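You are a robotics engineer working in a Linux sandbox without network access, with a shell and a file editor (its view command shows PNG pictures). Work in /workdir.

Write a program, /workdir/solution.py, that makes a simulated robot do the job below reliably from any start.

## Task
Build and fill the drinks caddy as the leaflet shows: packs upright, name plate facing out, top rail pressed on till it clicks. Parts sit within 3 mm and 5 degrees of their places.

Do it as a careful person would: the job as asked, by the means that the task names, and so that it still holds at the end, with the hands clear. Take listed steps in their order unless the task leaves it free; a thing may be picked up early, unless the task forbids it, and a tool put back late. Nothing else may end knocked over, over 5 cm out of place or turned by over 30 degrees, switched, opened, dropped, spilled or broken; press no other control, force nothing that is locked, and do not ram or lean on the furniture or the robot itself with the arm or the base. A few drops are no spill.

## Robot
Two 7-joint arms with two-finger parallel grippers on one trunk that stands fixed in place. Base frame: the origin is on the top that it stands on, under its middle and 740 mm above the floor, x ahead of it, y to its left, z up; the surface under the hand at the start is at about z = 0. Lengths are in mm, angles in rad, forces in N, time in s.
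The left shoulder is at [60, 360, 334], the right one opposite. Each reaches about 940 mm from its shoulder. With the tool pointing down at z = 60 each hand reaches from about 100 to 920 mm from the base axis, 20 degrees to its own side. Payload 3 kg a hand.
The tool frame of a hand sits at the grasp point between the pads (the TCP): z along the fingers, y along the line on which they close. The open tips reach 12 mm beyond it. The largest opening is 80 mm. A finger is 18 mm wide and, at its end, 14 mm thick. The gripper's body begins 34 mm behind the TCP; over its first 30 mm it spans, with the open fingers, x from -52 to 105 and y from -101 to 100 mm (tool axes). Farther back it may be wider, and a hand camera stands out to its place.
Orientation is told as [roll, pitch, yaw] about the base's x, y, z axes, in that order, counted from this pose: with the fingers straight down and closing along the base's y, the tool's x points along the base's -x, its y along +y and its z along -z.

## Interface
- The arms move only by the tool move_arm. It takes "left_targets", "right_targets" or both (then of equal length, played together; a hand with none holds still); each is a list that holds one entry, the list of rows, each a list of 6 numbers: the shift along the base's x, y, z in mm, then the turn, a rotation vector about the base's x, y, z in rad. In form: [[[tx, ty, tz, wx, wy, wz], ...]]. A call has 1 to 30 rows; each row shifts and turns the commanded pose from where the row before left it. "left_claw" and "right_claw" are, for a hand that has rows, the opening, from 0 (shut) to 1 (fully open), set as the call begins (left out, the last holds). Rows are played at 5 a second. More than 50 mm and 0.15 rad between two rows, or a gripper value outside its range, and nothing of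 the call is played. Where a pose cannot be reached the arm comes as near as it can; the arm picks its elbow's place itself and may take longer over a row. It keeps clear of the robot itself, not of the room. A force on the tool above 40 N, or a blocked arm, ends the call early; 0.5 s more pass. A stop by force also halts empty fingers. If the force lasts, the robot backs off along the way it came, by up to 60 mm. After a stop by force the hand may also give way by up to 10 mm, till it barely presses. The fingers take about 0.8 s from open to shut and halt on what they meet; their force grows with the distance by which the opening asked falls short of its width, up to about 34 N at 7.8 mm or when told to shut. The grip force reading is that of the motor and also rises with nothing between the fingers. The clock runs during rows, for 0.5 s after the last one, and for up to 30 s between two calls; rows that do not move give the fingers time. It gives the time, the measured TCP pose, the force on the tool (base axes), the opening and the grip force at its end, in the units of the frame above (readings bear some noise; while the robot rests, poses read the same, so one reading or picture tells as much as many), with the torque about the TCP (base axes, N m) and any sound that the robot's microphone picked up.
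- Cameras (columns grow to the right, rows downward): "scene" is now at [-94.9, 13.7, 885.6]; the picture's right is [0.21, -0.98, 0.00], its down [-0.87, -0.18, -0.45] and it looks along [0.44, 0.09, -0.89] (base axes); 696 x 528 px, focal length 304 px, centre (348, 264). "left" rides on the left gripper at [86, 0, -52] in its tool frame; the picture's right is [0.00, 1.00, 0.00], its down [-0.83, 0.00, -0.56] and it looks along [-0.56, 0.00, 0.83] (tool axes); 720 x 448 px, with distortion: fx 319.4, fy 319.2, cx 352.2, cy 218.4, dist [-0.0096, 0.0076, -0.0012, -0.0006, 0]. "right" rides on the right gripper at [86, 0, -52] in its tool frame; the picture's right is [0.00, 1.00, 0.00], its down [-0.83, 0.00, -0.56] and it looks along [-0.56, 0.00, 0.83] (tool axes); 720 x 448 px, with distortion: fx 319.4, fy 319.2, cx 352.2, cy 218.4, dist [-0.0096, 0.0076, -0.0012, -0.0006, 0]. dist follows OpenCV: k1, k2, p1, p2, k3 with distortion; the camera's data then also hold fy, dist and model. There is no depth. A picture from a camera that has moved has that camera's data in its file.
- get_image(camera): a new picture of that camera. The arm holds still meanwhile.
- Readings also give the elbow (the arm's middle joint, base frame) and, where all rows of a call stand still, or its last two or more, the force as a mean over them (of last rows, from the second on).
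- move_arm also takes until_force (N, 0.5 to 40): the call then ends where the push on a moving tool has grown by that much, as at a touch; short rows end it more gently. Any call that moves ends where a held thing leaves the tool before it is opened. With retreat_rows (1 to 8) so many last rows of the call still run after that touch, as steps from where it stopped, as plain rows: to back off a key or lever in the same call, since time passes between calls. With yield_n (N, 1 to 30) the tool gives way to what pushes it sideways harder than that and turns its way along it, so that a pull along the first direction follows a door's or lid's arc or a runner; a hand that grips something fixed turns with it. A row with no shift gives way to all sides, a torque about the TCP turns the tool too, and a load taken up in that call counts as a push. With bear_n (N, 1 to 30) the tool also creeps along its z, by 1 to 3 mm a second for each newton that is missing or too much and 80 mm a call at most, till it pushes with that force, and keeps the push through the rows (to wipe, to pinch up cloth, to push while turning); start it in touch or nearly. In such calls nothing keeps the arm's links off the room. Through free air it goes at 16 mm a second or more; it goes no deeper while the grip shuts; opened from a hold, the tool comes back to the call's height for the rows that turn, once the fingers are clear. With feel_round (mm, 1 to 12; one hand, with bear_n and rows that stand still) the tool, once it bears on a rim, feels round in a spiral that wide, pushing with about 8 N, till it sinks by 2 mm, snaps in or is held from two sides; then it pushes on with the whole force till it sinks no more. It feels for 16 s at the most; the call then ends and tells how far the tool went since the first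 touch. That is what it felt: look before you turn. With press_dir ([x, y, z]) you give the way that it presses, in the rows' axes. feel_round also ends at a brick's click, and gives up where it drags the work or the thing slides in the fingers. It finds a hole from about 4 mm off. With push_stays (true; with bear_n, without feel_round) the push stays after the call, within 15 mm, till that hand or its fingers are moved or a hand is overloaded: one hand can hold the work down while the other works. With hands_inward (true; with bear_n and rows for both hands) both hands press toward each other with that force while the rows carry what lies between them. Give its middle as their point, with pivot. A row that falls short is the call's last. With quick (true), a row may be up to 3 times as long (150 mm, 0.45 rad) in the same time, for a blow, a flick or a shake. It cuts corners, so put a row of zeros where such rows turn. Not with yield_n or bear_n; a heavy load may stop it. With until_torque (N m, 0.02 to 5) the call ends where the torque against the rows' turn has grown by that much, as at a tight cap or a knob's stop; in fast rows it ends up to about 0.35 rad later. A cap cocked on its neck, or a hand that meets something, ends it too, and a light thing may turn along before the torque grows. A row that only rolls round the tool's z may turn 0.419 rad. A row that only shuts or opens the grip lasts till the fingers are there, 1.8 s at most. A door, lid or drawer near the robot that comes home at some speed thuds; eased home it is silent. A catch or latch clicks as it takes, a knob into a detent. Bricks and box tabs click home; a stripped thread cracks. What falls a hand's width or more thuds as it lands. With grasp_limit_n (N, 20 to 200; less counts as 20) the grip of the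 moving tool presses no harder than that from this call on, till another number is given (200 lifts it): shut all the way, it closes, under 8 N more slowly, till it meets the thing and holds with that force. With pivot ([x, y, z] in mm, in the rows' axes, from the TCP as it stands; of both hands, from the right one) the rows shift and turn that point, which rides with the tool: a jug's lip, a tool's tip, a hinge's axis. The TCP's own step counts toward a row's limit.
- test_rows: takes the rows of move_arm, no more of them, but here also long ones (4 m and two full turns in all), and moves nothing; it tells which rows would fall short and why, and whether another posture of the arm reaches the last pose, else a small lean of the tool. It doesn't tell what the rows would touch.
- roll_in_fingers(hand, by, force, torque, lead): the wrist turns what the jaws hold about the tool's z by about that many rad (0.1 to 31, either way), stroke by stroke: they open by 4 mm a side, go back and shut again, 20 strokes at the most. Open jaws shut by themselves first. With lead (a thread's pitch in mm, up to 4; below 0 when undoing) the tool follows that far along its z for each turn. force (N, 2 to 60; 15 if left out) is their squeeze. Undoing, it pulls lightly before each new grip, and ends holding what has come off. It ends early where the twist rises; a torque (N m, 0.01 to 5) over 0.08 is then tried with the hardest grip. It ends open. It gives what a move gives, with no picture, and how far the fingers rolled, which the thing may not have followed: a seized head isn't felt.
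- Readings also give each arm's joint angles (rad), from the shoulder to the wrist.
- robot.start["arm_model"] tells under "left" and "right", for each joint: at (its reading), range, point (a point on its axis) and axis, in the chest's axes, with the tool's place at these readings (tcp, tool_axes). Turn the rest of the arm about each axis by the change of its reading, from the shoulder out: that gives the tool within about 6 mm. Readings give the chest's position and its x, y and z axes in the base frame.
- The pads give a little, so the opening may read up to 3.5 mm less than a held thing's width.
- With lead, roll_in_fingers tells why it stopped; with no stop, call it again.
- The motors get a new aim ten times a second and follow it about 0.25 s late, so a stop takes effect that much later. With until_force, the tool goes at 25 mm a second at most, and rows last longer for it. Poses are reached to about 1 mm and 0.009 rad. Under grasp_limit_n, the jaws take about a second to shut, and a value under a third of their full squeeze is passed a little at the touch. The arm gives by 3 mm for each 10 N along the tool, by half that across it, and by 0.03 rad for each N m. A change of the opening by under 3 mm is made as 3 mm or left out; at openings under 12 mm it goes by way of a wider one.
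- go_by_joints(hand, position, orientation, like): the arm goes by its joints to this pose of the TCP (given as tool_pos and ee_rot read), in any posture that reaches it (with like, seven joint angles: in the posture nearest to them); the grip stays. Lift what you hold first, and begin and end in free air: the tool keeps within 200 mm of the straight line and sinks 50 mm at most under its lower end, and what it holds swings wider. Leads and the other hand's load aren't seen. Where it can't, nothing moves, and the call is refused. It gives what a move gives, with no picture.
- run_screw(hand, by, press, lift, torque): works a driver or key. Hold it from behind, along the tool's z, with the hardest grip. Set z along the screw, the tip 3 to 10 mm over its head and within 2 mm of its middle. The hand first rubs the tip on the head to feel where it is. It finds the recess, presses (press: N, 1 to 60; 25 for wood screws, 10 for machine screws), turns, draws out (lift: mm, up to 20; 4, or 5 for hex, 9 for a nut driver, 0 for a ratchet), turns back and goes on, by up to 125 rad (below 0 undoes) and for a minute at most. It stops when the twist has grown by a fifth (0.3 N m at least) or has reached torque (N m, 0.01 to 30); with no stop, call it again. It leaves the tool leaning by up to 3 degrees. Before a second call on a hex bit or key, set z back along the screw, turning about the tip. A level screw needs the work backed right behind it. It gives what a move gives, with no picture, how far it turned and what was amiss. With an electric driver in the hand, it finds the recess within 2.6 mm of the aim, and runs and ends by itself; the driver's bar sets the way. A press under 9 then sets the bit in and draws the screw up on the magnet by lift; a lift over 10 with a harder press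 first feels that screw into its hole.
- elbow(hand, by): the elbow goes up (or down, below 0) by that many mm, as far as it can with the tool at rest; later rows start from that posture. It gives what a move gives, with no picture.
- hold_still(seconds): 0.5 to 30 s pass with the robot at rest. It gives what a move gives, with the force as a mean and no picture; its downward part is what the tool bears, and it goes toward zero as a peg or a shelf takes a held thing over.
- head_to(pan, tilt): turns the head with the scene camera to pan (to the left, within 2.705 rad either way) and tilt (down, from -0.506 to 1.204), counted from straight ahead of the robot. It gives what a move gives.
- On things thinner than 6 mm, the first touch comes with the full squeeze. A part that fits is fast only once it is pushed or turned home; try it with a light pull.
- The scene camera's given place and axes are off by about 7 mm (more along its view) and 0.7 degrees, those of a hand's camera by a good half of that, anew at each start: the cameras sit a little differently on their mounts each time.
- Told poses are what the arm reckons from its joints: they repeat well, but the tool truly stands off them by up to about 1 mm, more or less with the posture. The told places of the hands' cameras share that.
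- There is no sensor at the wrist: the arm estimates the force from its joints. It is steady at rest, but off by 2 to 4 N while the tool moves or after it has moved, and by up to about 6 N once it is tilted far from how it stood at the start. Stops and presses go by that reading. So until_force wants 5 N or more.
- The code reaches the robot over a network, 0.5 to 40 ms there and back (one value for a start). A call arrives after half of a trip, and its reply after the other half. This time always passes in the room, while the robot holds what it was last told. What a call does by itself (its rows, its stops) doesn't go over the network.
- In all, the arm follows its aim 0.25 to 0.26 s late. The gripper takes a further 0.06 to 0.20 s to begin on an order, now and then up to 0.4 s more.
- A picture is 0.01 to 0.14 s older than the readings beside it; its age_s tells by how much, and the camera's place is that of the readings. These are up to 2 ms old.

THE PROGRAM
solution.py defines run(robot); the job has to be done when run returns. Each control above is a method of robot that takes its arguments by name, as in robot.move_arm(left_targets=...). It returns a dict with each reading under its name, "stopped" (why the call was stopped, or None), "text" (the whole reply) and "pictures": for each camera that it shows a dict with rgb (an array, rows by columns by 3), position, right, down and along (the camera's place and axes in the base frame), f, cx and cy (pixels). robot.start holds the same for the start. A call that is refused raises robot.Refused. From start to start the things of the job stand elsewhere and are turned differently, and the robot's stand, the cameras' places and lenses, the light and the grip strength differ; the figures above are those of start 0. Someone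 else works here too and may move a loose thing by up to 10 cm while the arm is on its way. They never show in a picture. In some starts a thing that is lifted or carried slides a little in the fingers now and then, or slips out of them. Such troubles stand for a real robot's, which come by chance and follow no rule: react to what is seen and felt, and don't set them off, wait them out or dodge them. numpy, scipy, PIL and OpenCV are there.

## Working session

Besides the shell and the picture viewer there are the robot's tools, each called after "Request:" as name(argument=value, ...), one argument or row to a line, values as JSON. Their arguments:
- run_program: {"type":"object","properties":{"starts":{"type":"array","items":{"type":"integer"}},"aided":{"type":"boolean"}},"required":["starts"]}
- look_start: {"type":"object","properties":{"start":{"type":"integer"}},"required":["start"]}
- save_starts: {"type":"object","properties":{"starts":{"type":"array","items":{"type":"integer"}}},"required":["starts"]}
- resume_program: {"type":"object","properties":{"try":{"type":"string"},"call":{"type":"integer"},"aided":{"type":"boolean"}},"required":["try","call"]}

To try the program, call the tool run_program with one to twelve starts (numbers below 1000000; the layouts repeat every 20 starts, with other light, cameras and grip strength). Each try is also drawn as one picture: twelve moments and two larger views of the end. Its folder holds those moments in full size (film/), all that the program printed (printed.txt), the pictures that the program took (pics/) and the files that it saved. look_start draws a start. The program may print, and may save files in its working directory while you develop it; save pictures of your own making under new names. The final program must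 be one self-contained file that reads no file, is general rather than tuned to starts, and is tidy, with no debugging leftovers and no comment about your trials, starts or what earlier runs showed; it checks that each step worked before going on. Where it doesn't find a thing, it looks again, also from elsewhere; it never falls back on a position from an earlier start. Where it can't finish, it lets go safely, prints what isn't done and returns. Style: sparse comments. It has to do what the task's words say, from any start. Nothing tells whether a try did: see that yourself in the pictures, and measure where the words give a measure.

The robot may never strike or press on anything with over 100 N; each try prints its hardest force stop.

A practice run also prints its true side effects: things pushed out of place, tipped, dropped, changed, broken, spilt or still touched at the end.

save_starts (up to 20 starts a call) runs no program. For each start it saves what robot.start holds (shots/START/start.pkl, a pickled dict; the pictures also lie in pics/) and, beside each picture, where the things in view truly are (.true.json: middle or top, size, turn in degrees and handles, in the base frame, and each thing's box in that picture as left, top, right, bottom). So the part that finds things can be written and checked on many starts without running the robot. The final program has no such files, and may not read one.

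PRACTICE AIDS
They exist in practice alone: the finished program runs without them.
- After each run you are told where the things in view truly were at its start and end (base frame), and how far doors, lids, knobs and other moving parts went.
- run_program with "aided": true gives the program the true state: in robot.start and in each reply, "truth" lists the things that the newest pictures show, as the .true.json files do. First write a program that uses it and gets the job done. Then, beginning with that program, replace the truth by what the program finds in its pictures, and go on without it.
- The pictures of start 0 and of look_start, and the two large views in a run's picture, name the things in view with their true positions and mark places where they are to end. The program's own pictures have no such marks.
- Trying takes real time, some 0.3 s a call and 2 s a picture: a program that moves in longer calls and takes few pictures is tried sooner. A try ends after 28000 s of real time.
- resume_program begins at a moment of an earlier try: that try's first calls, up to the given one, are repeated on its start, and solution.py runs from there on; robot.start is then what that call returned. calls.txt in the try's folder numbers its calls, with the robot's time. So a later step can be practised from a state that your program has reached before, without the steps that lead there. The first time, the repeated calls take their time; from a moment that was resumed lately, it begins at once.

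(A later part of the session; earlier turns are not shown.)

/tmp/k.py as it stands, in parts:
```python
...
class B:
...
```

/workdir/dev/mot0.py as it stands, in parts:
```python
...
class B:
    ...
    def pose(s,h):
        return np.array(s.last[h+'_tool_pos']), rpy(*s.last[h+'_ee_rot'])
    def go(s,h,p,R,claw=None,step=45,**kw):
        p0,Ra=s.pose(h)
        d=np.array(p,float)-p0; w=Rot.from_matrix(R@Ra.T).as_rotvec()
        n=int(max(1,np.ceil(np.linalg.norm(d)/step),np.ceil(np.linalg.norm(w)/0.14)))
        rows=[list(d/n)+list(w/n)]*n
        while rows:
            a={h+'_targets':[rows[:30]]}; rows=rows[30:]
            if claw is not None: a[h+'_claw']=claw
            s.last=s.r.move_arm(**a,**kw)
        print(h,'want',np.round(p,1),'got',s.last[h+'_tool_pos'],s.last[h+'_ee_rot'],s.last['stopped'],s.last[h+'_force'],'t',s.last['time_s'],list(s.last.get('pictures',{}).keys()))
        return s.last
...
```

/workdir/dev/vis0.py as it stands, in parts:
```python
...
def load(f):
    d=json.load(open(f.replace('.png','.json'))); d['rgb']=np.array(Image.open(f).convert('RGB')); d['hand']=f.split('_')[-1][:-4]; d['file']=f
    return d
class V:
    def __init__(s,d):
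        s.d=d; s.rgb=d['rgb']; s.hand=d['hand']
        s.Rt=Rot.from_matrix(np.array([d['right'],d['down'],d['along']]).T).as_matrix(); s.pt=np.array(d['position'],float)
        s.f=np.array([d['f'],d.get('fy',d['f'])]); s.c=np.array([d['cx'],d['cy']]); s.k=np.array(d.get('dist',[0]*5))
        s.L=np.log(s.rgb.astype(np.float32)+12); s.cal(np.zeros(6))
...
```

View /workdir/v/a.png

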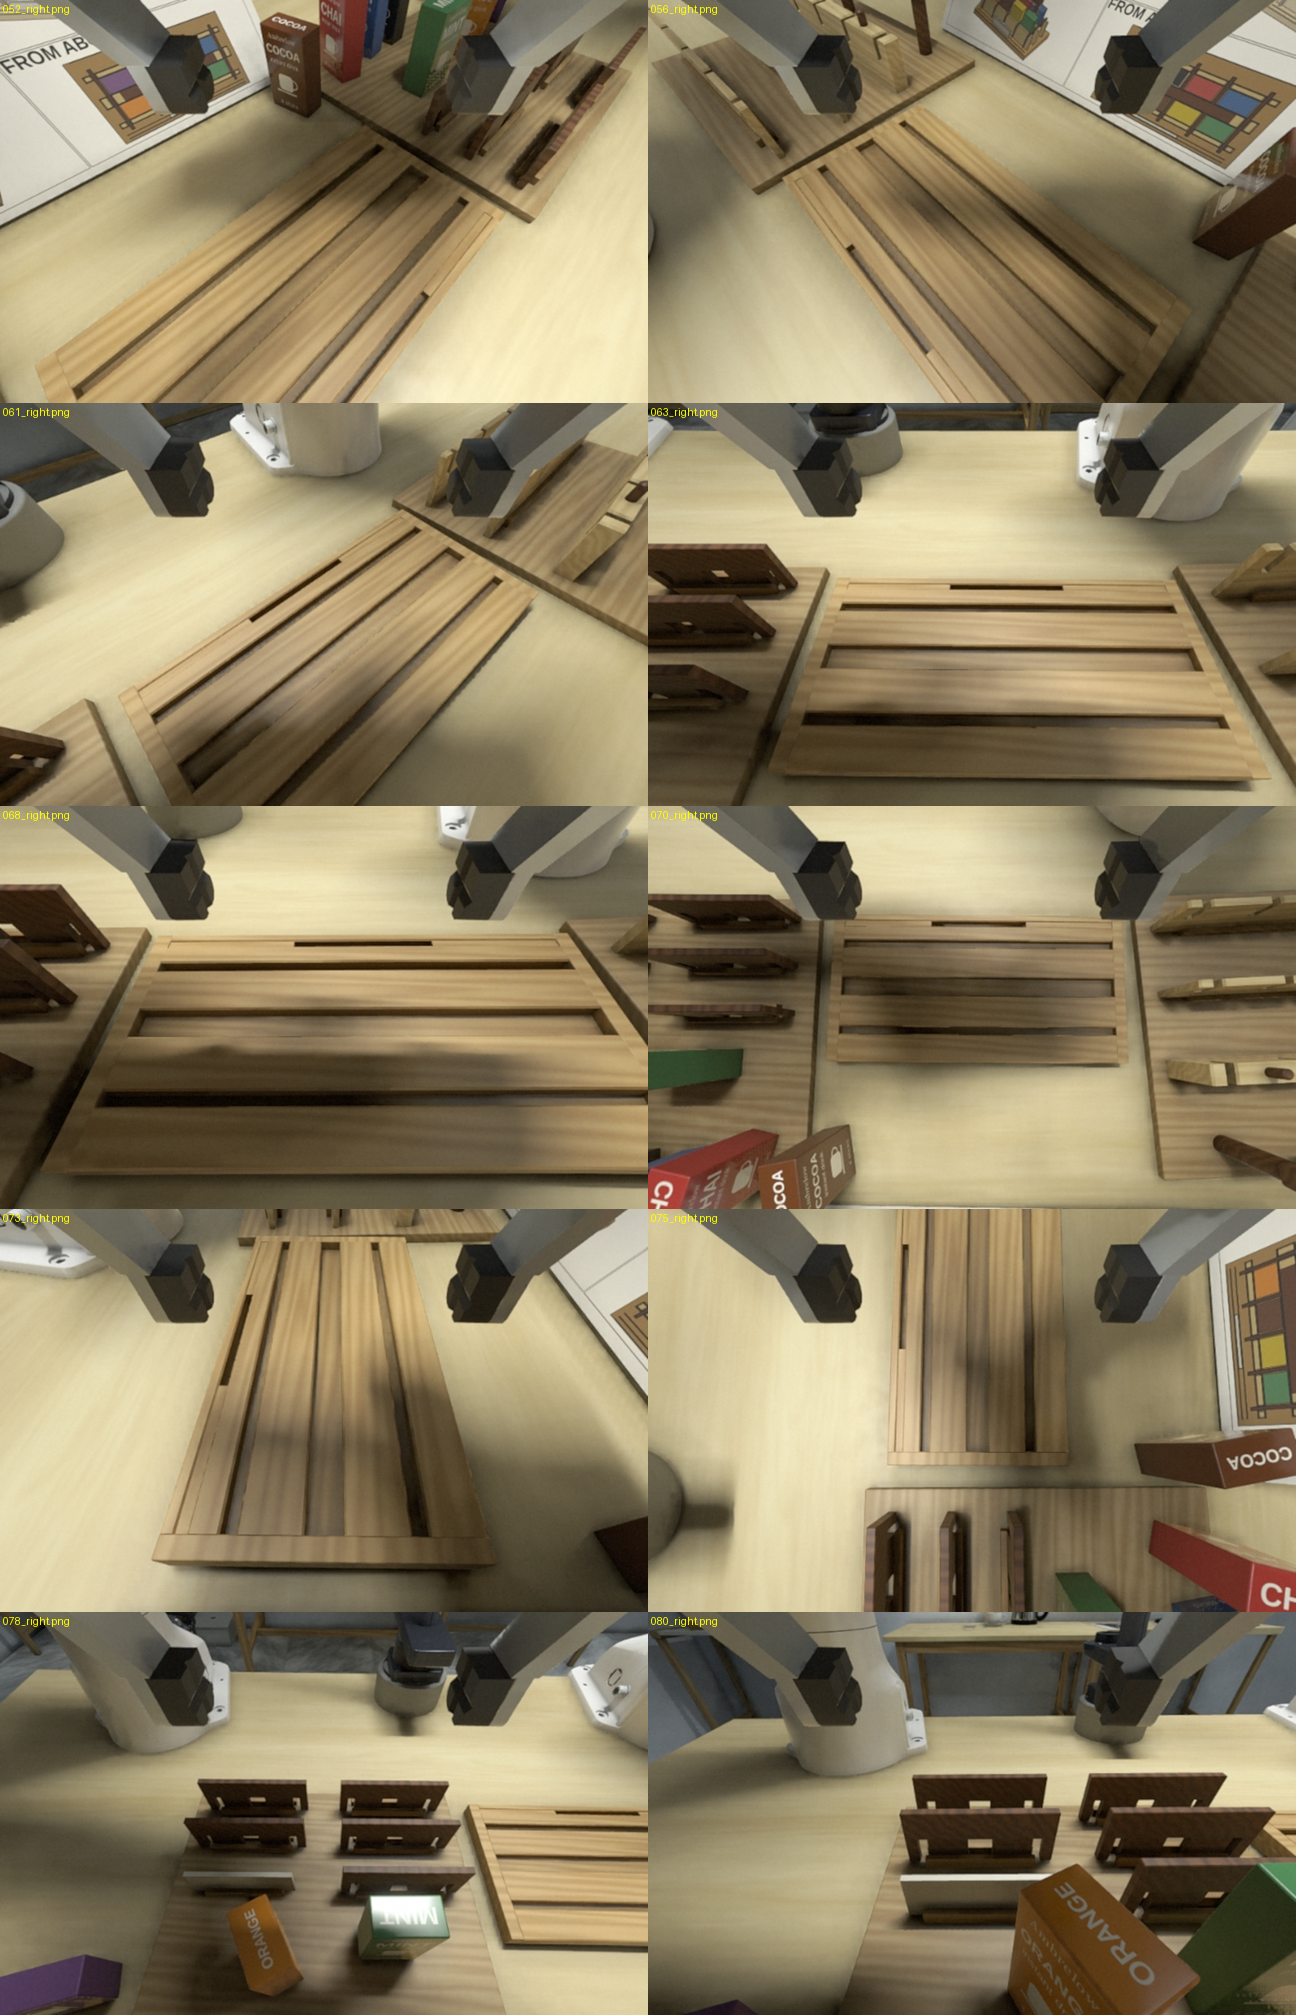

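View /workdir/v/b.png

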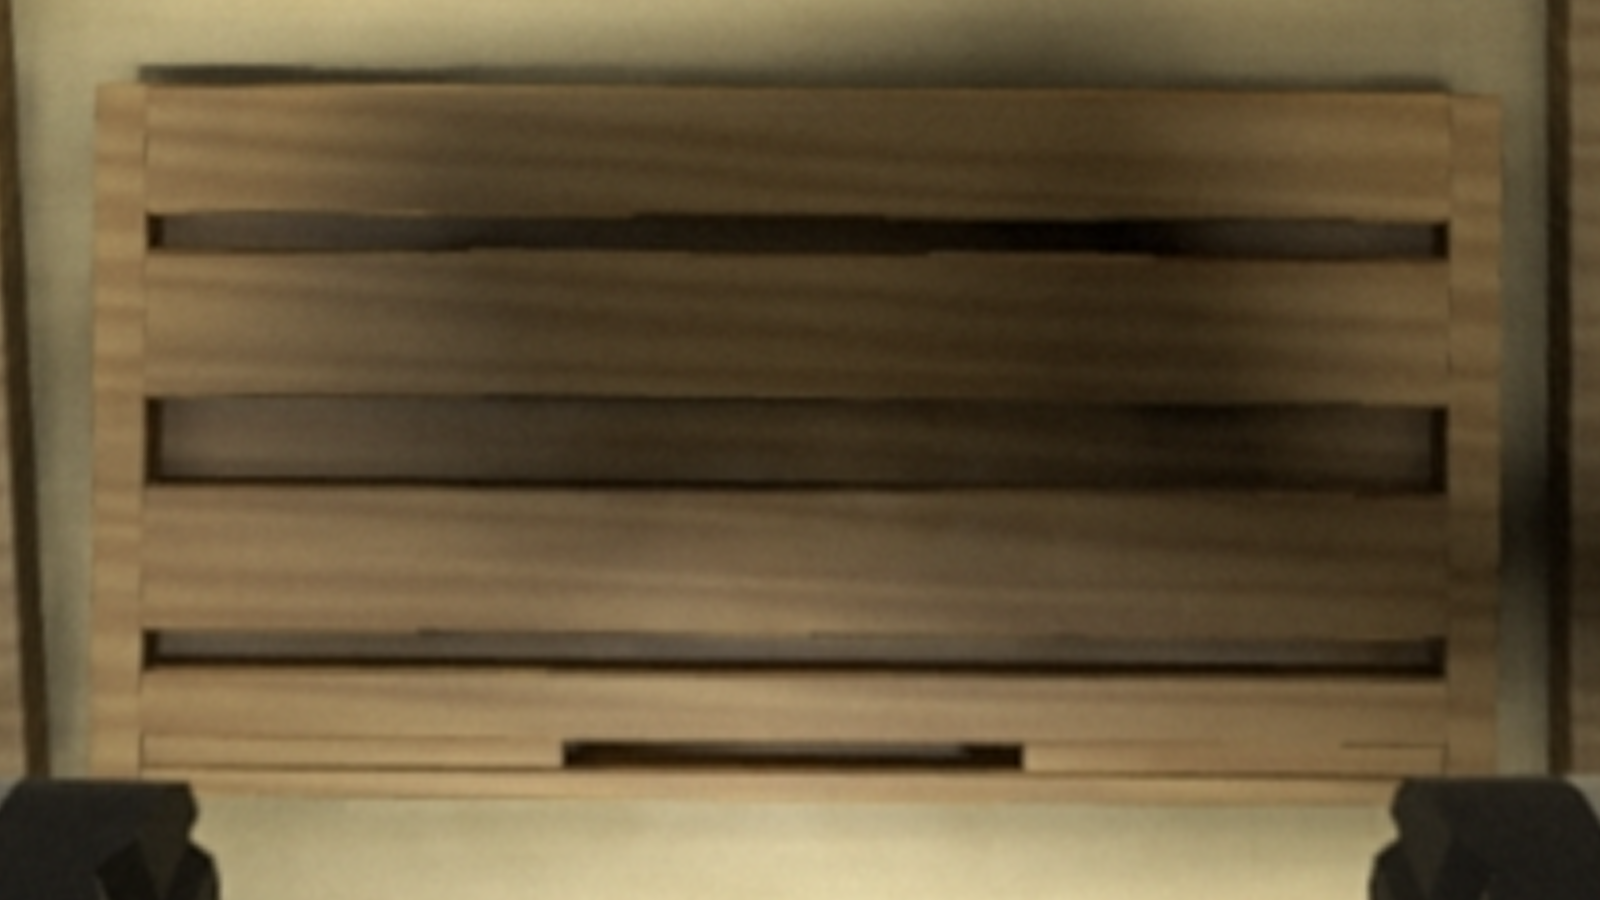

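```bash
mkdir -p /workdir/src; cd /workdir; cat > src/a_geom.py <<'EOF'
"""Builds and fills the drinks caddy: name plate, walls, dividers, packs, top rail."""
import itertools

import cv2
import numpy as np
from scipy.spatial.transform import Rotation

PI = np.pi
EX, EY, EZ = np.eye(3)
CORNERS = np.array(list(itertools.product((-1.0, 1.0), repeat=3)))


# ---------------------------------------------------------------- geometry

def rot(vector):
    return cv2.Rodrigues(np.asarray(vector, float))[0]


def rotvec(matrix):
    return Rotation.from_matrix(matrix).as_rotvec()


def pose(p=(0, 0, 0), R=np.eye(3)):
    T = np.eye(4)
    T[:3, :3], T[:3, 3] = R, p
    return T


def flat(x, y, z, yaw=0.0):
    return pose((x, y, z), rot(EZ * yaw))


def inv(T):
    return pose(-T[:3, :3].T @ T[:3, 3], T[:3, :3].T)


def apply(T, points):
    return np.asarray(points) @ T[:3, :3].T + T[:3, 3]


def shifted(T, by):
    return pose(T[:3, 3] + by, T[:3, :3])


def nudged(T, twist):
    """T shifted and turned about its own origin, in outer axes."""
    return pose(T[:3, 3] + twist[:3], rot(twist[3:]) @ T[:3, :3])


def gap(A, B):
    """The twist that takes A to B."""
    return np.r_[B[:3, 3] - A[:3, 3], rotvec(B[:3, :3] @ A[:3, :3].T)]


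def yaw_of(T):
    return np.arctan2(T[1, 0], T[0, 0])


def wrap(angle):
    return (angle + PI) % (2 * PI) - PI


def norm(v):
    return np.linalg.norm(v, axis=-1)


def box(x, y, z):
    return np.array([x, y, z], float).T


def box_distance(points, boxes):
    """Signed distance of each point to the nearest of the boxes."""
    d = np.maximum(boxes[:, 0] - points[..., None, :], points[..., None, :] - boxes[:, 1])
    return (norm(np.maximum(d, 0)) + np.minimum(d.max(-1), 0)).min(-1)


def hidden(eye, points, boxes):
    """Whether a box lies between the eye and each point."""
    ray = (points - eye)[:, None, :]
    ray = np.where(np.abs(ray) < 1e-9, 1e-9, ray)
    a, b = (boxes[:, 0] - eye) / ray, (boxes[:, 1] - eye) / ray
    enter, leave = np.minimum(a, b).max(-1), np.maximum(a, b).min(-1)
    return ((enter < leave) & (leave > 0) & (enter < 1)).any(-1)


class Shape:
    """Solid boxes and the edges that show in a picture, in a part's own axes."""

    def __init__(self, boxes):
        self.boxes = np.array(boxes, float)
        self.lo, self.hi = self.boxes[:, 0].min(0), self.boxes[:, 1].max(0)
        self.edges = np.zeros((0, 13))

    def edge(self, a, b, face, other, bright=0):
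        """An edge between two faces; bright is 1 where `face` is the brighter side, -1 where darker."""
        a, b = np.array(a, float), np.array(b, float)
        cuts = np.linspace(a, b, int(np.ceil(norm(b - a) / 12)) + 1)
        rows = [np.r_[p, q, face, other, bright] for p, q in zip(cuts, cuts[1:])]
        self.edges = np.vstack([self.edges, rows])

    def rim(self, x, y, z, up=1, hole=False, bright=0, trim=0.8):
        """The four edges round a level rectangle."""
        out = -1 if hole else 1
        for i, s in enumerate((-out, out)):
            self.edge((x[0] + trim, y[i], z), (x[1] - trim, y[i], z), up * EZ, s * EY, bright)
            self.edge((x[i], y[0] + trim, z), (x[i], y[1] - trim, z), up * EZ, s * EX, bright)

    def uprights(self, x, y, z, notch=False):
        for (i, sx), (j, sy) in itertools.product(enumerate((-1, 1)), repeat=2):
            self.edge((x[i], y[j], z[0]), (x[i], y[j], z[1]), sy * EY, (-sx if notch else sx) * EX)


def around(middle, half):
    return middle - half, middle + half
EOF
cat > src/c_vision.py <<'EOF'


# ---------------------------------------------------------------- vision

class View:
    """One picture of a hand camera, with the tool's pose when it was taken."""

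    def __init__(self, picture, arm):
        self.arm, self.width = arm, arm.width
        self.rgb = picture["rgb"].astype(np.float32)
        axes = Rotation.from_matrix(np.array([picture[k] for k in ("right", "down", "along")]).T)
        self.told = pose(picture["position"], axes.as_matrix())
        self.tool = self.told @ inv(arm.mount)
        self.f = np.array([picture["f"], picture.get("fy", picture["f"])])
        self.centre = np.array([picture["cx"], picture["cy"]])
        self.dist = np.array(picture.get("dist", np.zeros(5)), float)
        self.size = np.array(self.rgb.shape[1::-1])

    @property
    def camera(self):
        return self.told @ self.arm.mount_error

    def project(self, points):
        c = apply(inv(self.camera), points)
        z = np.maximum(c[..., 2], 1.0)
        x, y = c[..., 0] / z, c[..., 1] / z
        r = np.minimum(x * x + y * y, 3.0)
        k1, k2, p1, p2 = self.dist[:4]
        g = 1 + r * (k1 + r * k2)
        uv = np.stack([x * g + 2 * p1 * x * y + p2 * (r + 2 * x * x),
                       y * g + 2 * p2 * x * y + p1 * (r + 2 * y * y)], -1)
        return np.where(c[..., 2:] > 10, uv * self.f + self.centre, -1e3)

    def sample(self, uv, image=None):
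        image = self.rgb if image is None else image
        grid = uv.reshape(len(uv), -1, 2).astype(np.float32)
        out = cv2.remap(image, grid, None, cv2.INTER_LINEAR, borderMode=cv2.BORDER_REPLICATE)
        return out.reshape(uv.shape[:-1] + image.shape[2:])

    def sees(self, points, screens=(), slack=1.5):
        """Which points lie in the picture and behind neither the fingers nor a (shape, pose) of screens."""
        uv = self.project(points)
        ok = ((uv > 4) & (uv < self.size - 5)).all(-1)
        eye = self.camera[:3, 3]
        grow = np.array([[-1.0], [1.0]])
        solids = [(finger_boxes(self.width) + grow * (slack + self.arm.doubt), self.tool)]
        solids += [(shape.boxes - grow * 0.6, T) for shape, T in screens]
        for boxes, T in solids:
            back = inv(T)
            ok[ok] = ~hidden(apply(back, eye), apply(back, points[ok]), boxes)
        return ok


class Edges:
    """Contrast profiles across the visible edges of a shape, in one view."""
    STEP = 0.5

    def __init__(self, view, shape, T, reach, screens=()):
        e, R, camera = shape.edges, T[:3, :3], view.camera
        a, b = apply(T, e[:, :3]), apply(T, e[:, 3:6])
        ray = camera[:3, 3] - (a + b) / 2
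        ray /= norm(ray)[:, None]
        facing = np.stack([(ray * (e[:, k:k + 3] @ R.T)).sum(1) for k in (6, 9)], 1)
        along = view.project(b) - view.project(a)
        ok = (facing.max(1) > 0.05) & (norm(along) > 2.5)
        for end in (a, b):
            ok[ok] = view.sees(end[ok], [(shape, T), *screens])
        self.view, self.index, self.count = view, np.flatnonzero(ok), ok.sum()
        if not self.count:
            return
        e, a, b, along, facing = e[ok], a[ok], b[ok], along[ok], facing[ok]
        self.points = (a + b) / 2
        self.weight = np.minimum(norm(along), 20) / 20
        normal = along[:, ::-1] * (1, -1) / norm(along)[:, None]
        c = apply(inv(camera), self.points)
        slope = normal * view.f / c[:, 2:]
        self.slope = np.c_[slope, -(slope * c[:, :2]).sum(1) / c[:, 2]] @ camera[:3, :3].T

        self.half = int(reach / self.STEP) + 2
        offsets = np.arange(-self.half - 2, self.half + 3) * self.STEP
        line = view.project(a[:, None] + (b - a)[:, None] * np.linspace(0.05, 0.95, 9)[:, None])
        colour = view.sample(line[:, :, None] + normal[:, None, None] * offsets[:, None]).mean(1)
        change = (colour[:, 4:] + colour[:, 3:-1] - colour[:, 1:-3] - colour[:, :-4]) / 3
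        change /= colour.mean(2, keepdims=True).mean(1, keepdims=True) + 12
        grey = change.mean(2)
        tint = norm(change - grey[..., None])
        inward = -np.sign((self.slope * (e[:, 9:12] @ R.T)).sum(1))
        sign = (e[:, 12] * inward * (facing[:, 0] > 0.05))[:, None]
        grey = np.where(sign == 0, grey, np.maximum(grey * sign, 0))
        self.contrast = np.hypot(grey, np.where(sign == 0, 1.0, 0.5) * tint)
        self.response = self.contrast ** 2 / (self.contrast ** 2 + 0.04 ** 2)

    def jacobian(self, origin):
        return np.c_[self.slope, np.cross(self.points - origin, self.slope)]

    def score(self, shift):
        """Summed response with the edges moved by shift (..., count) pixels."""
        k = np.clip(np.rint(shift / self.STEP).astype(int) + self.half, 0, 2 * self.half)
        sharp = self.response * self.contrast / (cv2.dilate(self.contrast, np.ones((1, 7))) + 1e-6)
        return (sharp[np.arange(self.count), k] * self.weight).sum(-1)

    def match(self, spread):
        """Offset in pixels to the likeliest contrast peak of each edge, and that peak's response."""
        c = self.contrast
        at = np.arange(1 - self.half, self.half) * self.STEP
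        peak = (c[:, 1:-1] >= c[:, :-2]) & (c[:, 1:-1] > c[:, 2:])
        merit = peak * np.sqrt(c[:, 1:-1]) * np.exp(-0.5 * (at / spread) ** 2)
        k, rows = merit.argmax(1), np.arange(self.count)
        lo, mid, hi = c[rows, k], c[rows, k + 1], c[rows, k + 2]
        fine = np.clip(0.5 * (lo - hi) / np.minimum(lo - 2 * mid + hi, -1e-9), -0.5, 0.5)
        return at[k] + fine * self.STEP, self.response[rows, k + 1] * peak[rows, k]

    def equations(self, origin, spread):
        """Normal equations for the twist of the shape about origin."""
        offset, response = self.match(spread)
        w = self.weight * response * np.maximum(1 - (offset / (2 * spread)) ** 2, 0) ** 2
        J = self.jacobian(origin)
        self.support = (self.weight * response * (np.abs(offset) < 1.2)).sum()
        return J.T @ (J * w[:, None]) / PIXEL_NOISE ** 2, J.T @ (w * offset) / PIXEL_NOISE ** 2


PIXEL_NOISE = 0.7
POSE_NOISE = np.array([0.4, 0.4, 0.4, 0.001, 0.001, 0.001])


def loosened(H, g):
    """Normal equations of one view, allowing for the error of the arm's told pose."""
    keep = np.eye(6) - H @ np.linalg.inv(H + np.diag(POSE_NOISE ** -2.0))
    return keep @ H, keep @ g


def adjoint(T, origin):
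    """Maps a twist in T's own axes to one about origin in outer axes."""
    R = T[:3, :3]
    A = np.kron(np.eye(2), R)
    A[:3, 3:] = np.cross(R.T, origin - T[:3, 3]).T
    return A
EOF
cat > dev/dv.py <<'EOF'
import json,glob,os,sys,pickle,time
from PIL import Image
np.set_printoptions(precision=3,suppress=True,linewidth=170)
class FakeArm:
    def __init__(s,start,hand):
        p=start['pictures'][hand]
        ax=Rotation.from_matrix(np.array([p[k] for k in ('right','down','along')]).T).as_matrix()
        tool=pose(start[hand+'_tool_pos'],Rotation.from_euler('xyz',start[hand+'_ee_rot']).as_matrix()@np.diag([-1.,1,-1]))
        s.mount=inv(tool)@pose(p['position'],ax); s.mount_error=np.eye(4); s.width=80.; s.doubt=6.; s.name=hand
def loadpic(f):
    d=json.load(open(f.replace('.png','.json'))); d['rgb']=np.array(Image.open(f).convert('RGB')); return d
def getview(run,i,arms,width=80):
    f=glob.glob(f'{run}/pics/{i:03d}_[lr]*.png')[0]; h=f.split('_')[-1][:-4]
    arms[h].width=width
    v=View(loadpic(f),arms[h]); v.file=f; return v
def draw(v,items,scale=2,screens=(),gamma=0.8,crop=None):
    im=(255*(v.rgb/255)**gamma).astype(np.uint8); im=cv2.resize(im,None,fx=scale,fy=scale,interpolation=cv2.INTER_CUBIC)
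    for shape,T in items:
        E=Edges(v,shape,T,4,screens)
        if not E.count: continue
        off,r=E.match(1.5)
        for k,o,rr in zip(E.index,off,r):
            uv=(v.project(apply(T,shape.edges[k,:6].reshape(2,3)))+.5)*scale-.5
            col=(0,255,0) if abs(o)<0.7 and rr>.3 else (255,255,0) if abs(o)<1.5 and rr>.3 else (255,0,0)
            m=uv.mean(0); uv=m+(uv-m)*0.6
            cv2.line(im,tuple((uv[0]*16).astype(int)),tuple((uv[1]*16).astype(int)),col,1,cv2.LINE_AA,4)
    return np.ascontiguousarray(im[::-1,::-1])
def save(ims,f='v/a.png',cols=2):
    h=max(i.shape[0] for i in ims); w=max(i.shape[1] for i in ims)
    M=np.zeros((h*((len(ims)+cols-1)//cols),w*cols,3),np.uint8)
    for k,i in enumerate(ims): M[(k//cols)*h:(k//cols)*h+i.shape[0],(k%cols)*w:(k%cols)*w+i.shape[1]]=i
    Image.fromarray(M).save(f)
EOF
cat > src/b_parts.py <<'EOF'


# ---------------------------------------------------------------- parts (mm; x along the part, z up from its foot)

BASE_TOP, GROOVE_FLOOR = 18.0, 10.0
SIDE_Y, PLATE_Y, ROW_Y = 41.0, -62.0, 23.0
NOTCH_X = (-112.0, -56.0, 0.0, 56.0, 112.0)
PEG_X = 84.0


def base_shape():
    slots = [(around(0, 127.75), around(y, half)) for y, half in ((-SIDE_Y, 3.75), (0, 8.75), (SIDE_Y, 3.75))]
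    slots.append((around(0, 45.75), around(PLATE_Y, 2.75)))
    shape = Shape([box((-138, 138), (-70, 70), (0, BASE_TOP))])
    shape.rim((-138, 138), (-70, 70), BASE_TOP)
    for x, y in slots:
        shape.rim(x, y, BASE_TOP, hole=True, bright=1)
    return shape


def finger_boxes(width):
    """Both fingers in the tool's axes, as stacked boxes."""
    steps = ((12, 2, 0, 16), (2, -7, 0, 19), (-7, -20, 7, 23), (-20, -40, 10, 27))
    return np.array([box((-10, 10), sorted((s * (width / 2 + inner), s * (width / 2 + outer))), (z1, z0))
                     for s in (-1, 1) for z0, z1, inner, outer in steps])
EOF
cat > /tmp/t1.py <<'EOF'
start=pickle.load(open('shots/0/start.pkl','rb'))
arms={h:FakeArm(start,h) for h in ('left','right')}
for h in arms: print(arms[h].mount)
S=base_shape()
def calib(views,items,arm,spreads=(6,4,3,2,1.5,1,1,1),zs=0.3):
    Ts=[T for _,T,_ in items]; T0=list(Ts)
    for sp in spreads:
        n=6+6*len(items); H=np.zeros((n,n)); g=np.zeros(n)
        pr=np.array([3,3,3,.007,.007,.007])**-2.
        H[:6,:6]+=np.diag(pr); g[:6]-=pr*np.r_[arm.mount_error[:3,3],rotvec(arm.mount_error[:3,:3])]
        for i,(s,_,sig) in enumerate(items):
            sl=slice(6+6*i,12+6*i); H[sl,sl]+=np.diag(np.array(sig)**-2.); g[sl]+=np.array(sig)**-2.*gap(Ts[i],T0[i])
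            for v in views:
                E=Edges(v,s,Ts[i],2*sp+1)
                if E.count<5: continue
                h,gg=loosened(*E.equations(Ts[i][:3,3],sp))
                A=np.zeros((6,n)); A[:,:6]=-adjoint(v.camera,Ts[i][:3,3]); A[:,sl]=np.eye(6)
                H+=A.T@h@A; g+=A.T@gg
        x=np.linalg.solve(H,g)
        arm.mount_error=arm.mount_error@pose(x[:3],rot(x[3:6]))
        Ts=[nudged(T,x[6+6*i:12+6*i]) for i,T in enumerate(Ts)]
    print('cal',arm.mount_error[:3,3],rotvec(arm.mount_error[:3,:3]),'sd',np.sqrt(np.diag(np.linalg.inv(H)))[:6])
    for T in Ts: print(T[:3,3],rotvec(T[:3,:3]))
    return Ts
def single(v,s,T):
    T0=T
    for sp in (2,1.5,1,1):
        E=Edges(v,s,T,2*sp+1); h,g=E.equations(T[:3,3],sp)
        T=nudged(T,np.linalg.solve(h+np.diag([1e-2]*3+[1e3]*3),g))
    o,r=E.match(1); m=(abs(o)<1.5)&(r>.5)
    print(v.file[-14:],gap(T0,T),'n',E.count,'sup %.2f'%(E.support/E.weight.sum()),'rms %.2f'%np.sqrt((o[m]**2).mean()))
    return T
if __name__=='__main__':
  vr=[getview('runs/004_start0',i,arms) for i in (52,54,56,59,61,63,66,68,70,73,75)]
  vl=[getview('runs/003_start0',i,arms) for i in (25,28,30,32,35,37,41)]+[getview('runs/004_start0',i,arms) for i in (3,15,17)]
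  for vs,a in ((vr,arms['right']),(vl,arms['left'])):
    T,=calib(vs,[(S,flat(294,171,0,-PI/2),[10,10,10,.02,.02,.1])],a)
    a.doubt=0
    Ts=[single(v,S,T) for v in vs]
    save([draw(v,[(S,T)],1.3) for v in vs[:6]],'v/%s.png'%a.name)
EOF
cat > dev/r.sh <<'EOF'
#!/bin/bash
cd /workdir; cat src/[a-y]_*.py dev/dv.py "$@" > /tmp/_r$$.py; python3 /tmp/_r$$.py; rm /tmp/_r$$.py
EOF
chmod +x dev/r.sh; time dev/r.sh /tmp/t1.py
```

```text
[[ -0.     -0.827  -0.562  86.302]
 [  1.     -0.      0.     -0.441]
 [ -0.     -0.562   0.827 -52.4  ]
 [  0.      0.      0.      1.   ]]
[[ -0.001  -0.827  -0.562  85.199]
 [  1.     -0.001  -0.001   0.77 ]
 [ -0.     -0.562   0.827 -52.3  ]
 [  0.      0.      0.      1.   ]]
cal [-0.426  1.182  5.563] [0.002 0.    0.003] sd [0.332 0.409 0.59  0.001 0.001 0.002]
[295.029 171.991  -0.476] [ 0.006 -0.003 -1.582]
/052_right.png [-0.738 -0.391  0.276  0.005 -0.006  0.004] n 179 sup 0.82 rms 0.47
/054_right.png [-0.65   0.391  0.726 -0.003  0.007 -0.002] n 228 sup 0.77 rms 0.55
/056_right.png [-0.322 -0.094 -0.035  0.003  0.004  0.   ] n 205 sup 0.84 rms 0.48
/059_right.png [ 0.264  0.499 -0.183 -0.001  0.    -0.003] n 188 sup 0.76 rms 0.61
/061_right.png [ 0.699 -0.109  0.477  0.     0.003  0.004] n 208 sup 0.88 rms 0.49
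/063_right.png [ 0.666  0.173  0.427 -0.009 -0.003  0.005] n 228 sup 0.74 rms 0.67
/066_right.png [ 0.033 -0.8    0.449  0.002  0.008 -0.004] n 178 sup 0.85 rms 0.49
/068_right.png [ 0.358  0.271  0.692 -0.003  0.001  0.001] n 208 sup 0.88 rms 0.54
/070_right.png [ 0.088  0.631 -0.051 -0.008  0.004  0.002] n 216 sup 0.90 rms 0.52
/073_right.png [-0.357  0.706  0.016  0.002  0.01   0.003] n 228 sup 0.83 rms 0.47
/075_right.png [-0.122  0.222 -0.275 -0.009 -0.01  -0.003] n 170 sup 0.75 rms 0.71
cal [ 3.445 -0.525 -3.631] [-0.    -0.002  0.004] sd [0.367 0.464 0.637 0.001 0.001 0.001]
[293.746 171.53   -0.143] [ 0.003 -0.    -1.579]
s/025_left.png [ 0.317 -0.71  -0.412  0.003 -0.012 -0.001] n 208 sup 0.84 rms 0.53
s/028_left.png [-0.274  0.029  0.696 -0.001 -0.001 -0.   ] n 217 sup 0.80 rms 0.45
s/030_left.png [ 0.195 -0.209  0.532 -0.002  0.002 -0.001] n 157 sup 0.79 rms 0.67
s/032_left.png [-0.285  0.374 -0.046 -0.001 -0.001 -0.003] n 143 sup 0.81 rms 0.69
s/035_left.png [ 0.116  0.079 -0.219  0.006 -0.003  0.002] n 228 sup 0.84 rms 0.54
s/037_left.png [ 0.338  0.32  -0.062 -0.004  0.003 -0.002] n 138 sup 0.90 rms 0.46
s/041_left.png [-0.109 -0.81  -0.568 -0.006 -0.002 -0.002] n 225 sup 0.83 rms 0.55
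s/003_left.png [-0.753  0.778 -2.063  0.009 -0.001 -0.   ] n 160 sup 0.91 rms 0.42
s/015_left.png [ 0.039 -0.529 -0.574  0.     0.002 -0.   ] n 152 sup 0.91 rms 0.32
s/017_left.png [-2.14  -1.44  -2.044  0.005  0.009 -0.006] n 102 sup 0.93 rms 0.37
real	0m8.676s
user	0m7.238s
sys	0m0.472s
```

View /workdir/v/right.png

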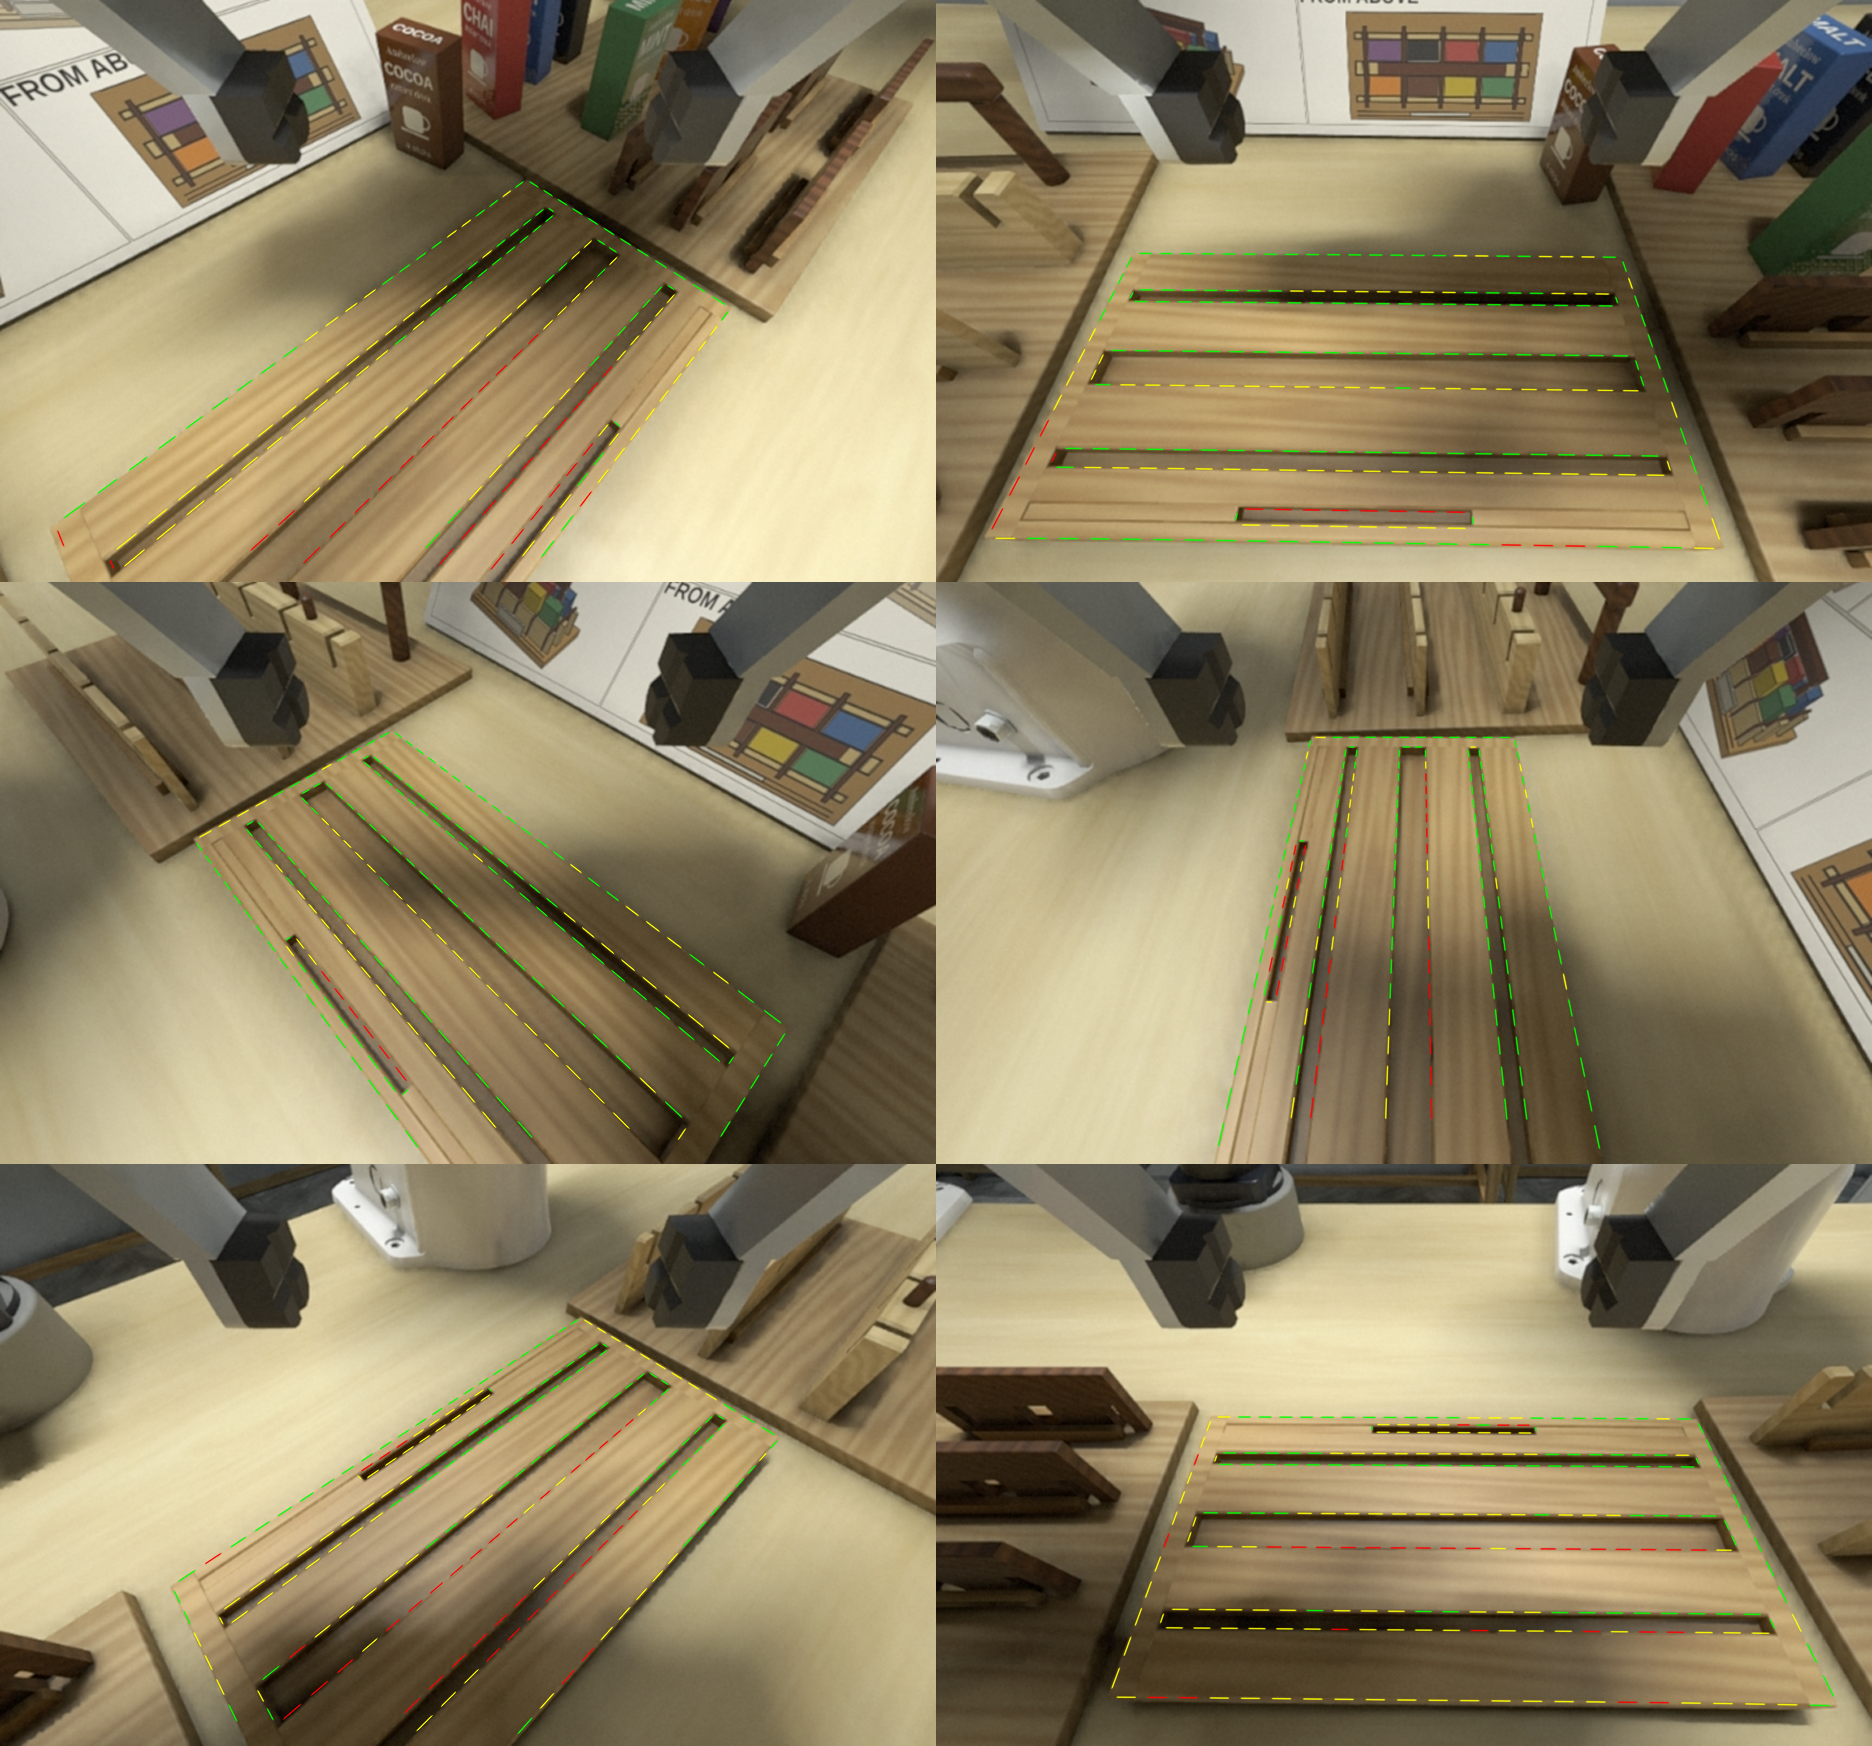

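```bash
cd /workdir; sed -i 's/^if __name__==.__main__.:/if 0:/' /tmp/t1.py; cp /tmp/t1.py dev/cal0.py; cat > dev/metro.py <<'EOF'
from scipy.optimize import least_squares
def metro(views,make,par,Ts,intr=False,free_pose=True,rounds=(2,1.5,1,1),screens=()):
    """make(par)->Shape with constant number of edges"""
    names=list(par); x=np.array([par[k] for k in names],float); x0=x.copy(); Ts=list(Ts); I=np.zeros(4)
    base=[(v.f.copy(),v.centre.copy(),v.dist.copy()) for v in views]
    for sp in rounds:
        S=make(dict(zip(names,x))); dE=[]
        for i in range(len(x)):
            y=x.copy(); y[i]+=1e-4; S2=make(dict(zip(names,y))); d=(S2.edges[:,:6]-S.edges[:,:6])/1e-4; dE.append((d[:,:3]+d[:,3:])/2)
        dE=np.array(dE)
        nv=len(views); n=len(x)+4+6*nv+6; H=np.zeros((n,n)); g=np.zeros(n); rs=[]
        for k,v in enumerate(views):
            E=Edges(v,S,Ts[k],2*sp+1,screens)
            if E.count<3: continue
            o,r=E.match(sp); w=E.weight*r*np.maximum(1-(o/(2*sp))**2,0)**2/.7**2
            J=np.zeros((E.count,n))
            J[:,:len(x)]=((dE[:,E.index]@Ts[k][:3,:3].T)*E.slope).sum(-1).T
            uv=v.project(E.points)-v.centre
            ed=apply(Ts[k],S.edges[E.index,:6].reshape(-1,2,3)); al=v.project(ed[:,1])-v.project(ed[:,0]); nn=al[:,::-1]*(1,-1)/norm(al)[:,None]
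            if intr: J[:,len(x):len(x)+4]=np.c_[(uv*nn).sum(1),nn,(uv*nn).sum(1)*(norm(uv)/319)**2]
            J[:,len(x)+4+6*k:len(x)+10+6*k]=E.jacobian(Ts[k][:3,3]); J[:,-6:]=E.jacobian(Ts[k][:3,3])
            H+=J.T@(J*w[:,None]); g+=J.T@(w*o); rs+=list(o[(abs(o)<1.5)&(r>.5)])
        pv=[1/5.**2]*3+[1/.02**2]*3 if free_pose else [1/.4**2]*3+[1/.002**2]*3
        H+=np.diag([1/3.**2]*len(x)+[1/.02**2,1/25,1/25,1/.02**2]+pv*nv+[1/5.**2]*3+[1/.02**2]*3)
        d=np.linalg.solve(H,g); x+=d[:len(x)]; I+=d[len(x):len(x)+4]
        for k,v in enumerate(views):
            Ts[k]=nudged(Ts[k],d[len(x)+4+6*k:len(x)+10+6*k]+d[-6:])
            v.f=base[k][0]*(1+I[0]); v.centre=base[k][1]+I[1:3]; v.dist=base[k][2]+[I[3],0,0,0,0]
    sd=np.sqrt(np.diag(np.linalg.inv(H)))
    print('rms',np.sqrt(np.mean(np.square(rs))),'intr',I,sd[len(x):len(x)+4])
    print('  '.join('%s %.2f(%.2f)'%(a,b,c) for a,b,c in zip(names,x,sd)))
    return dict(zip(names,x)),Ts
EOF
cat > /tmp/t2.py <<'EOF'
def mk(p):
    s=Shape([box((-138,138),(-70,70),(0,18))]); s.rim((-138,138),(-p['wa'],p['wb']),18)
    for y,h in ((-p['sa'],p['sh']),(0,p['mh']),(p['sb'],p['sh'])): s.rim(around(0,p['L']),around(y,h),18,hole=True,bright=1)
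    s.rim(around(0,p['pl']),around(-p['py'],p['ph']),18,hole=True,bright=1)
    return s
vr=[getview('runs/004_start0',i,arms) for i in (52,54,56,59,61,63,66,68,70,73,75)]
vl=[getview('runs/003_start0',i,arms) for i in (25,28,30,32,35,37,41)]
for vs,a in ((vr,arms['right']),(vl,arms['left'])):
  T,=calib(vs,[(S,flat(294,171,0,-PI/2),[10,10,10,.02,.02,.1])],a); a.doubt=0
  for intr in (False,True):
    p,Ts=metro(vs,mk,dict(wa=70,wb=70,sa=41,sb=41,sh=3.75,mh=8.75,L=127.75,pl=45.75,py=62,ph=2.75),[T]*len(vs),intr)
    for t,v in zip(Ts,vs): print(gap(T,t),v.file[-13:],json.load(open(v.file.replace('png','json')))['age_s'])
EOF
time dev/r.sh dev/cal0.py dev/metro.py /tmp/t2.py
```

```text
[[ -0.     -0.827  -0.562  86.302]
 [  1.     -0.      0.     -0.441]
 [ -0.     -0.562   0.827 -52.4  ]
 [  0.      0.      0.      1.   ]]
[[ -0.001  -0.827  -0.562  85.199]
 [  1.     -0.001  -0.001   0.77 ]
 [ -0.     -0.562   0.827 -52.3  ]
 [  0.      0.      0.      1.   ]]
cal [-0.426  1.182  5.563] [0.002 0.    0.003] sd [0.332 0.409 0.59  0.001 0.001 0.002]
[295.029 171.991  -0.476] [ 0.006 -0.003 -1.582]
rms 0.5074154711684467 intr [0. 0. 0. 0.] [0.02 5.   5.   0.02]
wa 69.78(0.07)  wb 69.54(0.06)  sa 40.79(0.05)  sb 40.80(0.05)  sh 3.82(0.02)  mh 8.93(0.03)  L 127.84(0.08)  pl 45.01(0.24)  py 60.86(0.07)  ph 2.75(0.04)
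[-1.127  0.173  1.341  0.009 -0.005  0.006] 052_right.png 0.098
[-0.681  0.595  0.907 -0.006  0.    -0.003] 054_right.png 0.07
[-0.555  0.173  0.571 -0.001  0.001 -0.001] 056_right.png 0.084
[ 0.264 -0.828  0.657  0.001  0.005 -0.002] 059_right.png 0.098
[ 0.85   0.185  0.977 -0.004  0.011  0.005] 061_right.png 0.069
[ 0.381 -0.217  0.366 -0.003  0.003  0.002] 063_right.png 0.073
[ 0.365  0.323  1.478  0.001  0.008 -0.004] 066_right.png 0.087
[ 0.521  0.41   0.835 -0.004  0.005  0.002] 068_right.png 0.102
[ 0.031  0.63   0.582 -0.007  0.019  0.002] 070_right.png 0.081
[-0.351  0.542  0.521 -0.001  0.01   0.003] 073_right.png 0.092
[-0.212  0.399  1.207 -0.    -0.    -0.001] 075_right.png 0.071
rms 0.5008804751476775 intr [ 0.01  -0.501 -0.31  -0.001] [0.008 0.475 1.657 0.002]
wa 69.81(0.08)  wb 69.69(0.08)  sa 40.85(0.05)  sb 40.86(0.05)  sh 3.83(0.02)  mh 8.94(0.03)  L 127.82(0.08)  pl 45.12(0.23)  py 60.94(0.08)  ph 2.75(0.04)
[-0.175 -0.291  0.02   0.011 -0.003  0.008] 052_right.png 0.098
[ 0.467  0.716 -0.531 -0.003  0.002 -0.002] 054_right.png 0.07
[ 0.019  1.017 -0.884 -0.003  0.005 -0.002] 056_right.png 0.084
[-0.049  0.897 -1.161 -0.002  0.006 -0.001] 059_right.png 0.098
[-0.254  0.672 -0.498 -0.006  0.008  0.007] 061_right.png 0.069
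[-0.779 -0.575 -1.069 -0.002  0.001  0.002] 063_right.png 0.073
[-0.23  -1.176 -0.14   0.005  0.007 -0.005] 066_right.png 0.087
[-0.312  0.199 -0.237 -0.005  0.002  0.002] 068_right.png 0.102
[-0.507  0.217 -2.258 -0.008  0.016  0.002] 070_right.png 0.081
[-0.649  1.333 -1.048 -0.002  0.009  0.004] 073_right.png 0.092
[-0.619  0.797 -1.454 -0.001  0.001 -0.001] 075_right.png 0.071
cal [ 3.584 -0.841 -2.953] [0.002 0.    0.003] sd [0.555 0.586 0.762 0.001 0.002 0.002]
[293.208 171.941  -0.943] [-0.001  0.002 -1.577]
rms 0.4746575479945398 intr [0. 0. 0. 0.] [0.02 5.   5.   0.02]
wa 69.74(0.09)  wb 70.27(0.16)  sa 40.86(0.07)  sb 40.97(0.09)  sh 3.63(0.03)  mh 8.65(0.04)  L 127.71(0.10)  pl 45.24(0.19)  py 60.82(0.08)  ph 2.56(0.04)
[-0.298 -0.313 -0.04   0.006 -0.01  -0.001] /025_left.png 0.093
[-0.184  0.235  0.599  0.001 -0.003  0.001] /028_left.png 0.1
[ 0.381 -0.22   0.352  0.001 -0.001  0.001] /030_left.png 0.088
[-0.136  0.332 -0.172  0.002 -0.002 -0.001] /032_left.png 0.073
[-0.16  -0.606 -0.22   0.004  0.002  0.003] /035_left.png 0.092
[ 0.02  -0.306 -0.101 -0.004  0.004 -0.   ] /037_left.png 0.084
[-0.145 -0.556 -0.26  -0.001 -0.003 -0.   ] /041_left.png 0.097
rms 0.4720483106809435 intr [ 0.006 -0.683  0.518  0.001] [0.009 0.814 2.082 0.002]
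wa 69.80(0.11)  wb 70.31(0.16)  sa 40.89(0.07)  sb 40.99(0.09)  sh 3.63(0.03)  mh 8.66(0.04)  L 127.74(0.10)  pl 45.28(0.20)  py 60.87(0.10)  ph 2.56(0.04)
[-0.665  0.29  -1.874  0.006 -0.008 -0.001] /025_left.png 0.093
[ 0.215  0.607 -0.638  0.001 -0.     0.001] /028_left.png 0.1
[ 0.736  0.052 -0.661  0.001  0.002  0.001] /030_left.png 0.088
[ 0.201  0.615 -1.176  0.002  0.001 -0.   ] /032_left.png 0.073
[-0.608 -0.273 -1.528  0.002  0.003  0.004] /035_left.png 0.092
[-0.396 -0.102 -1.412 -0.008  0.005  0.001] /037_left.png 0.084
[ 0.37  -0.02  -1.821  0.    -0.001  0.   ] /041_left.png 0.097
real	0m2.465s
user	0m2.965s
sys	0m0.239s
```

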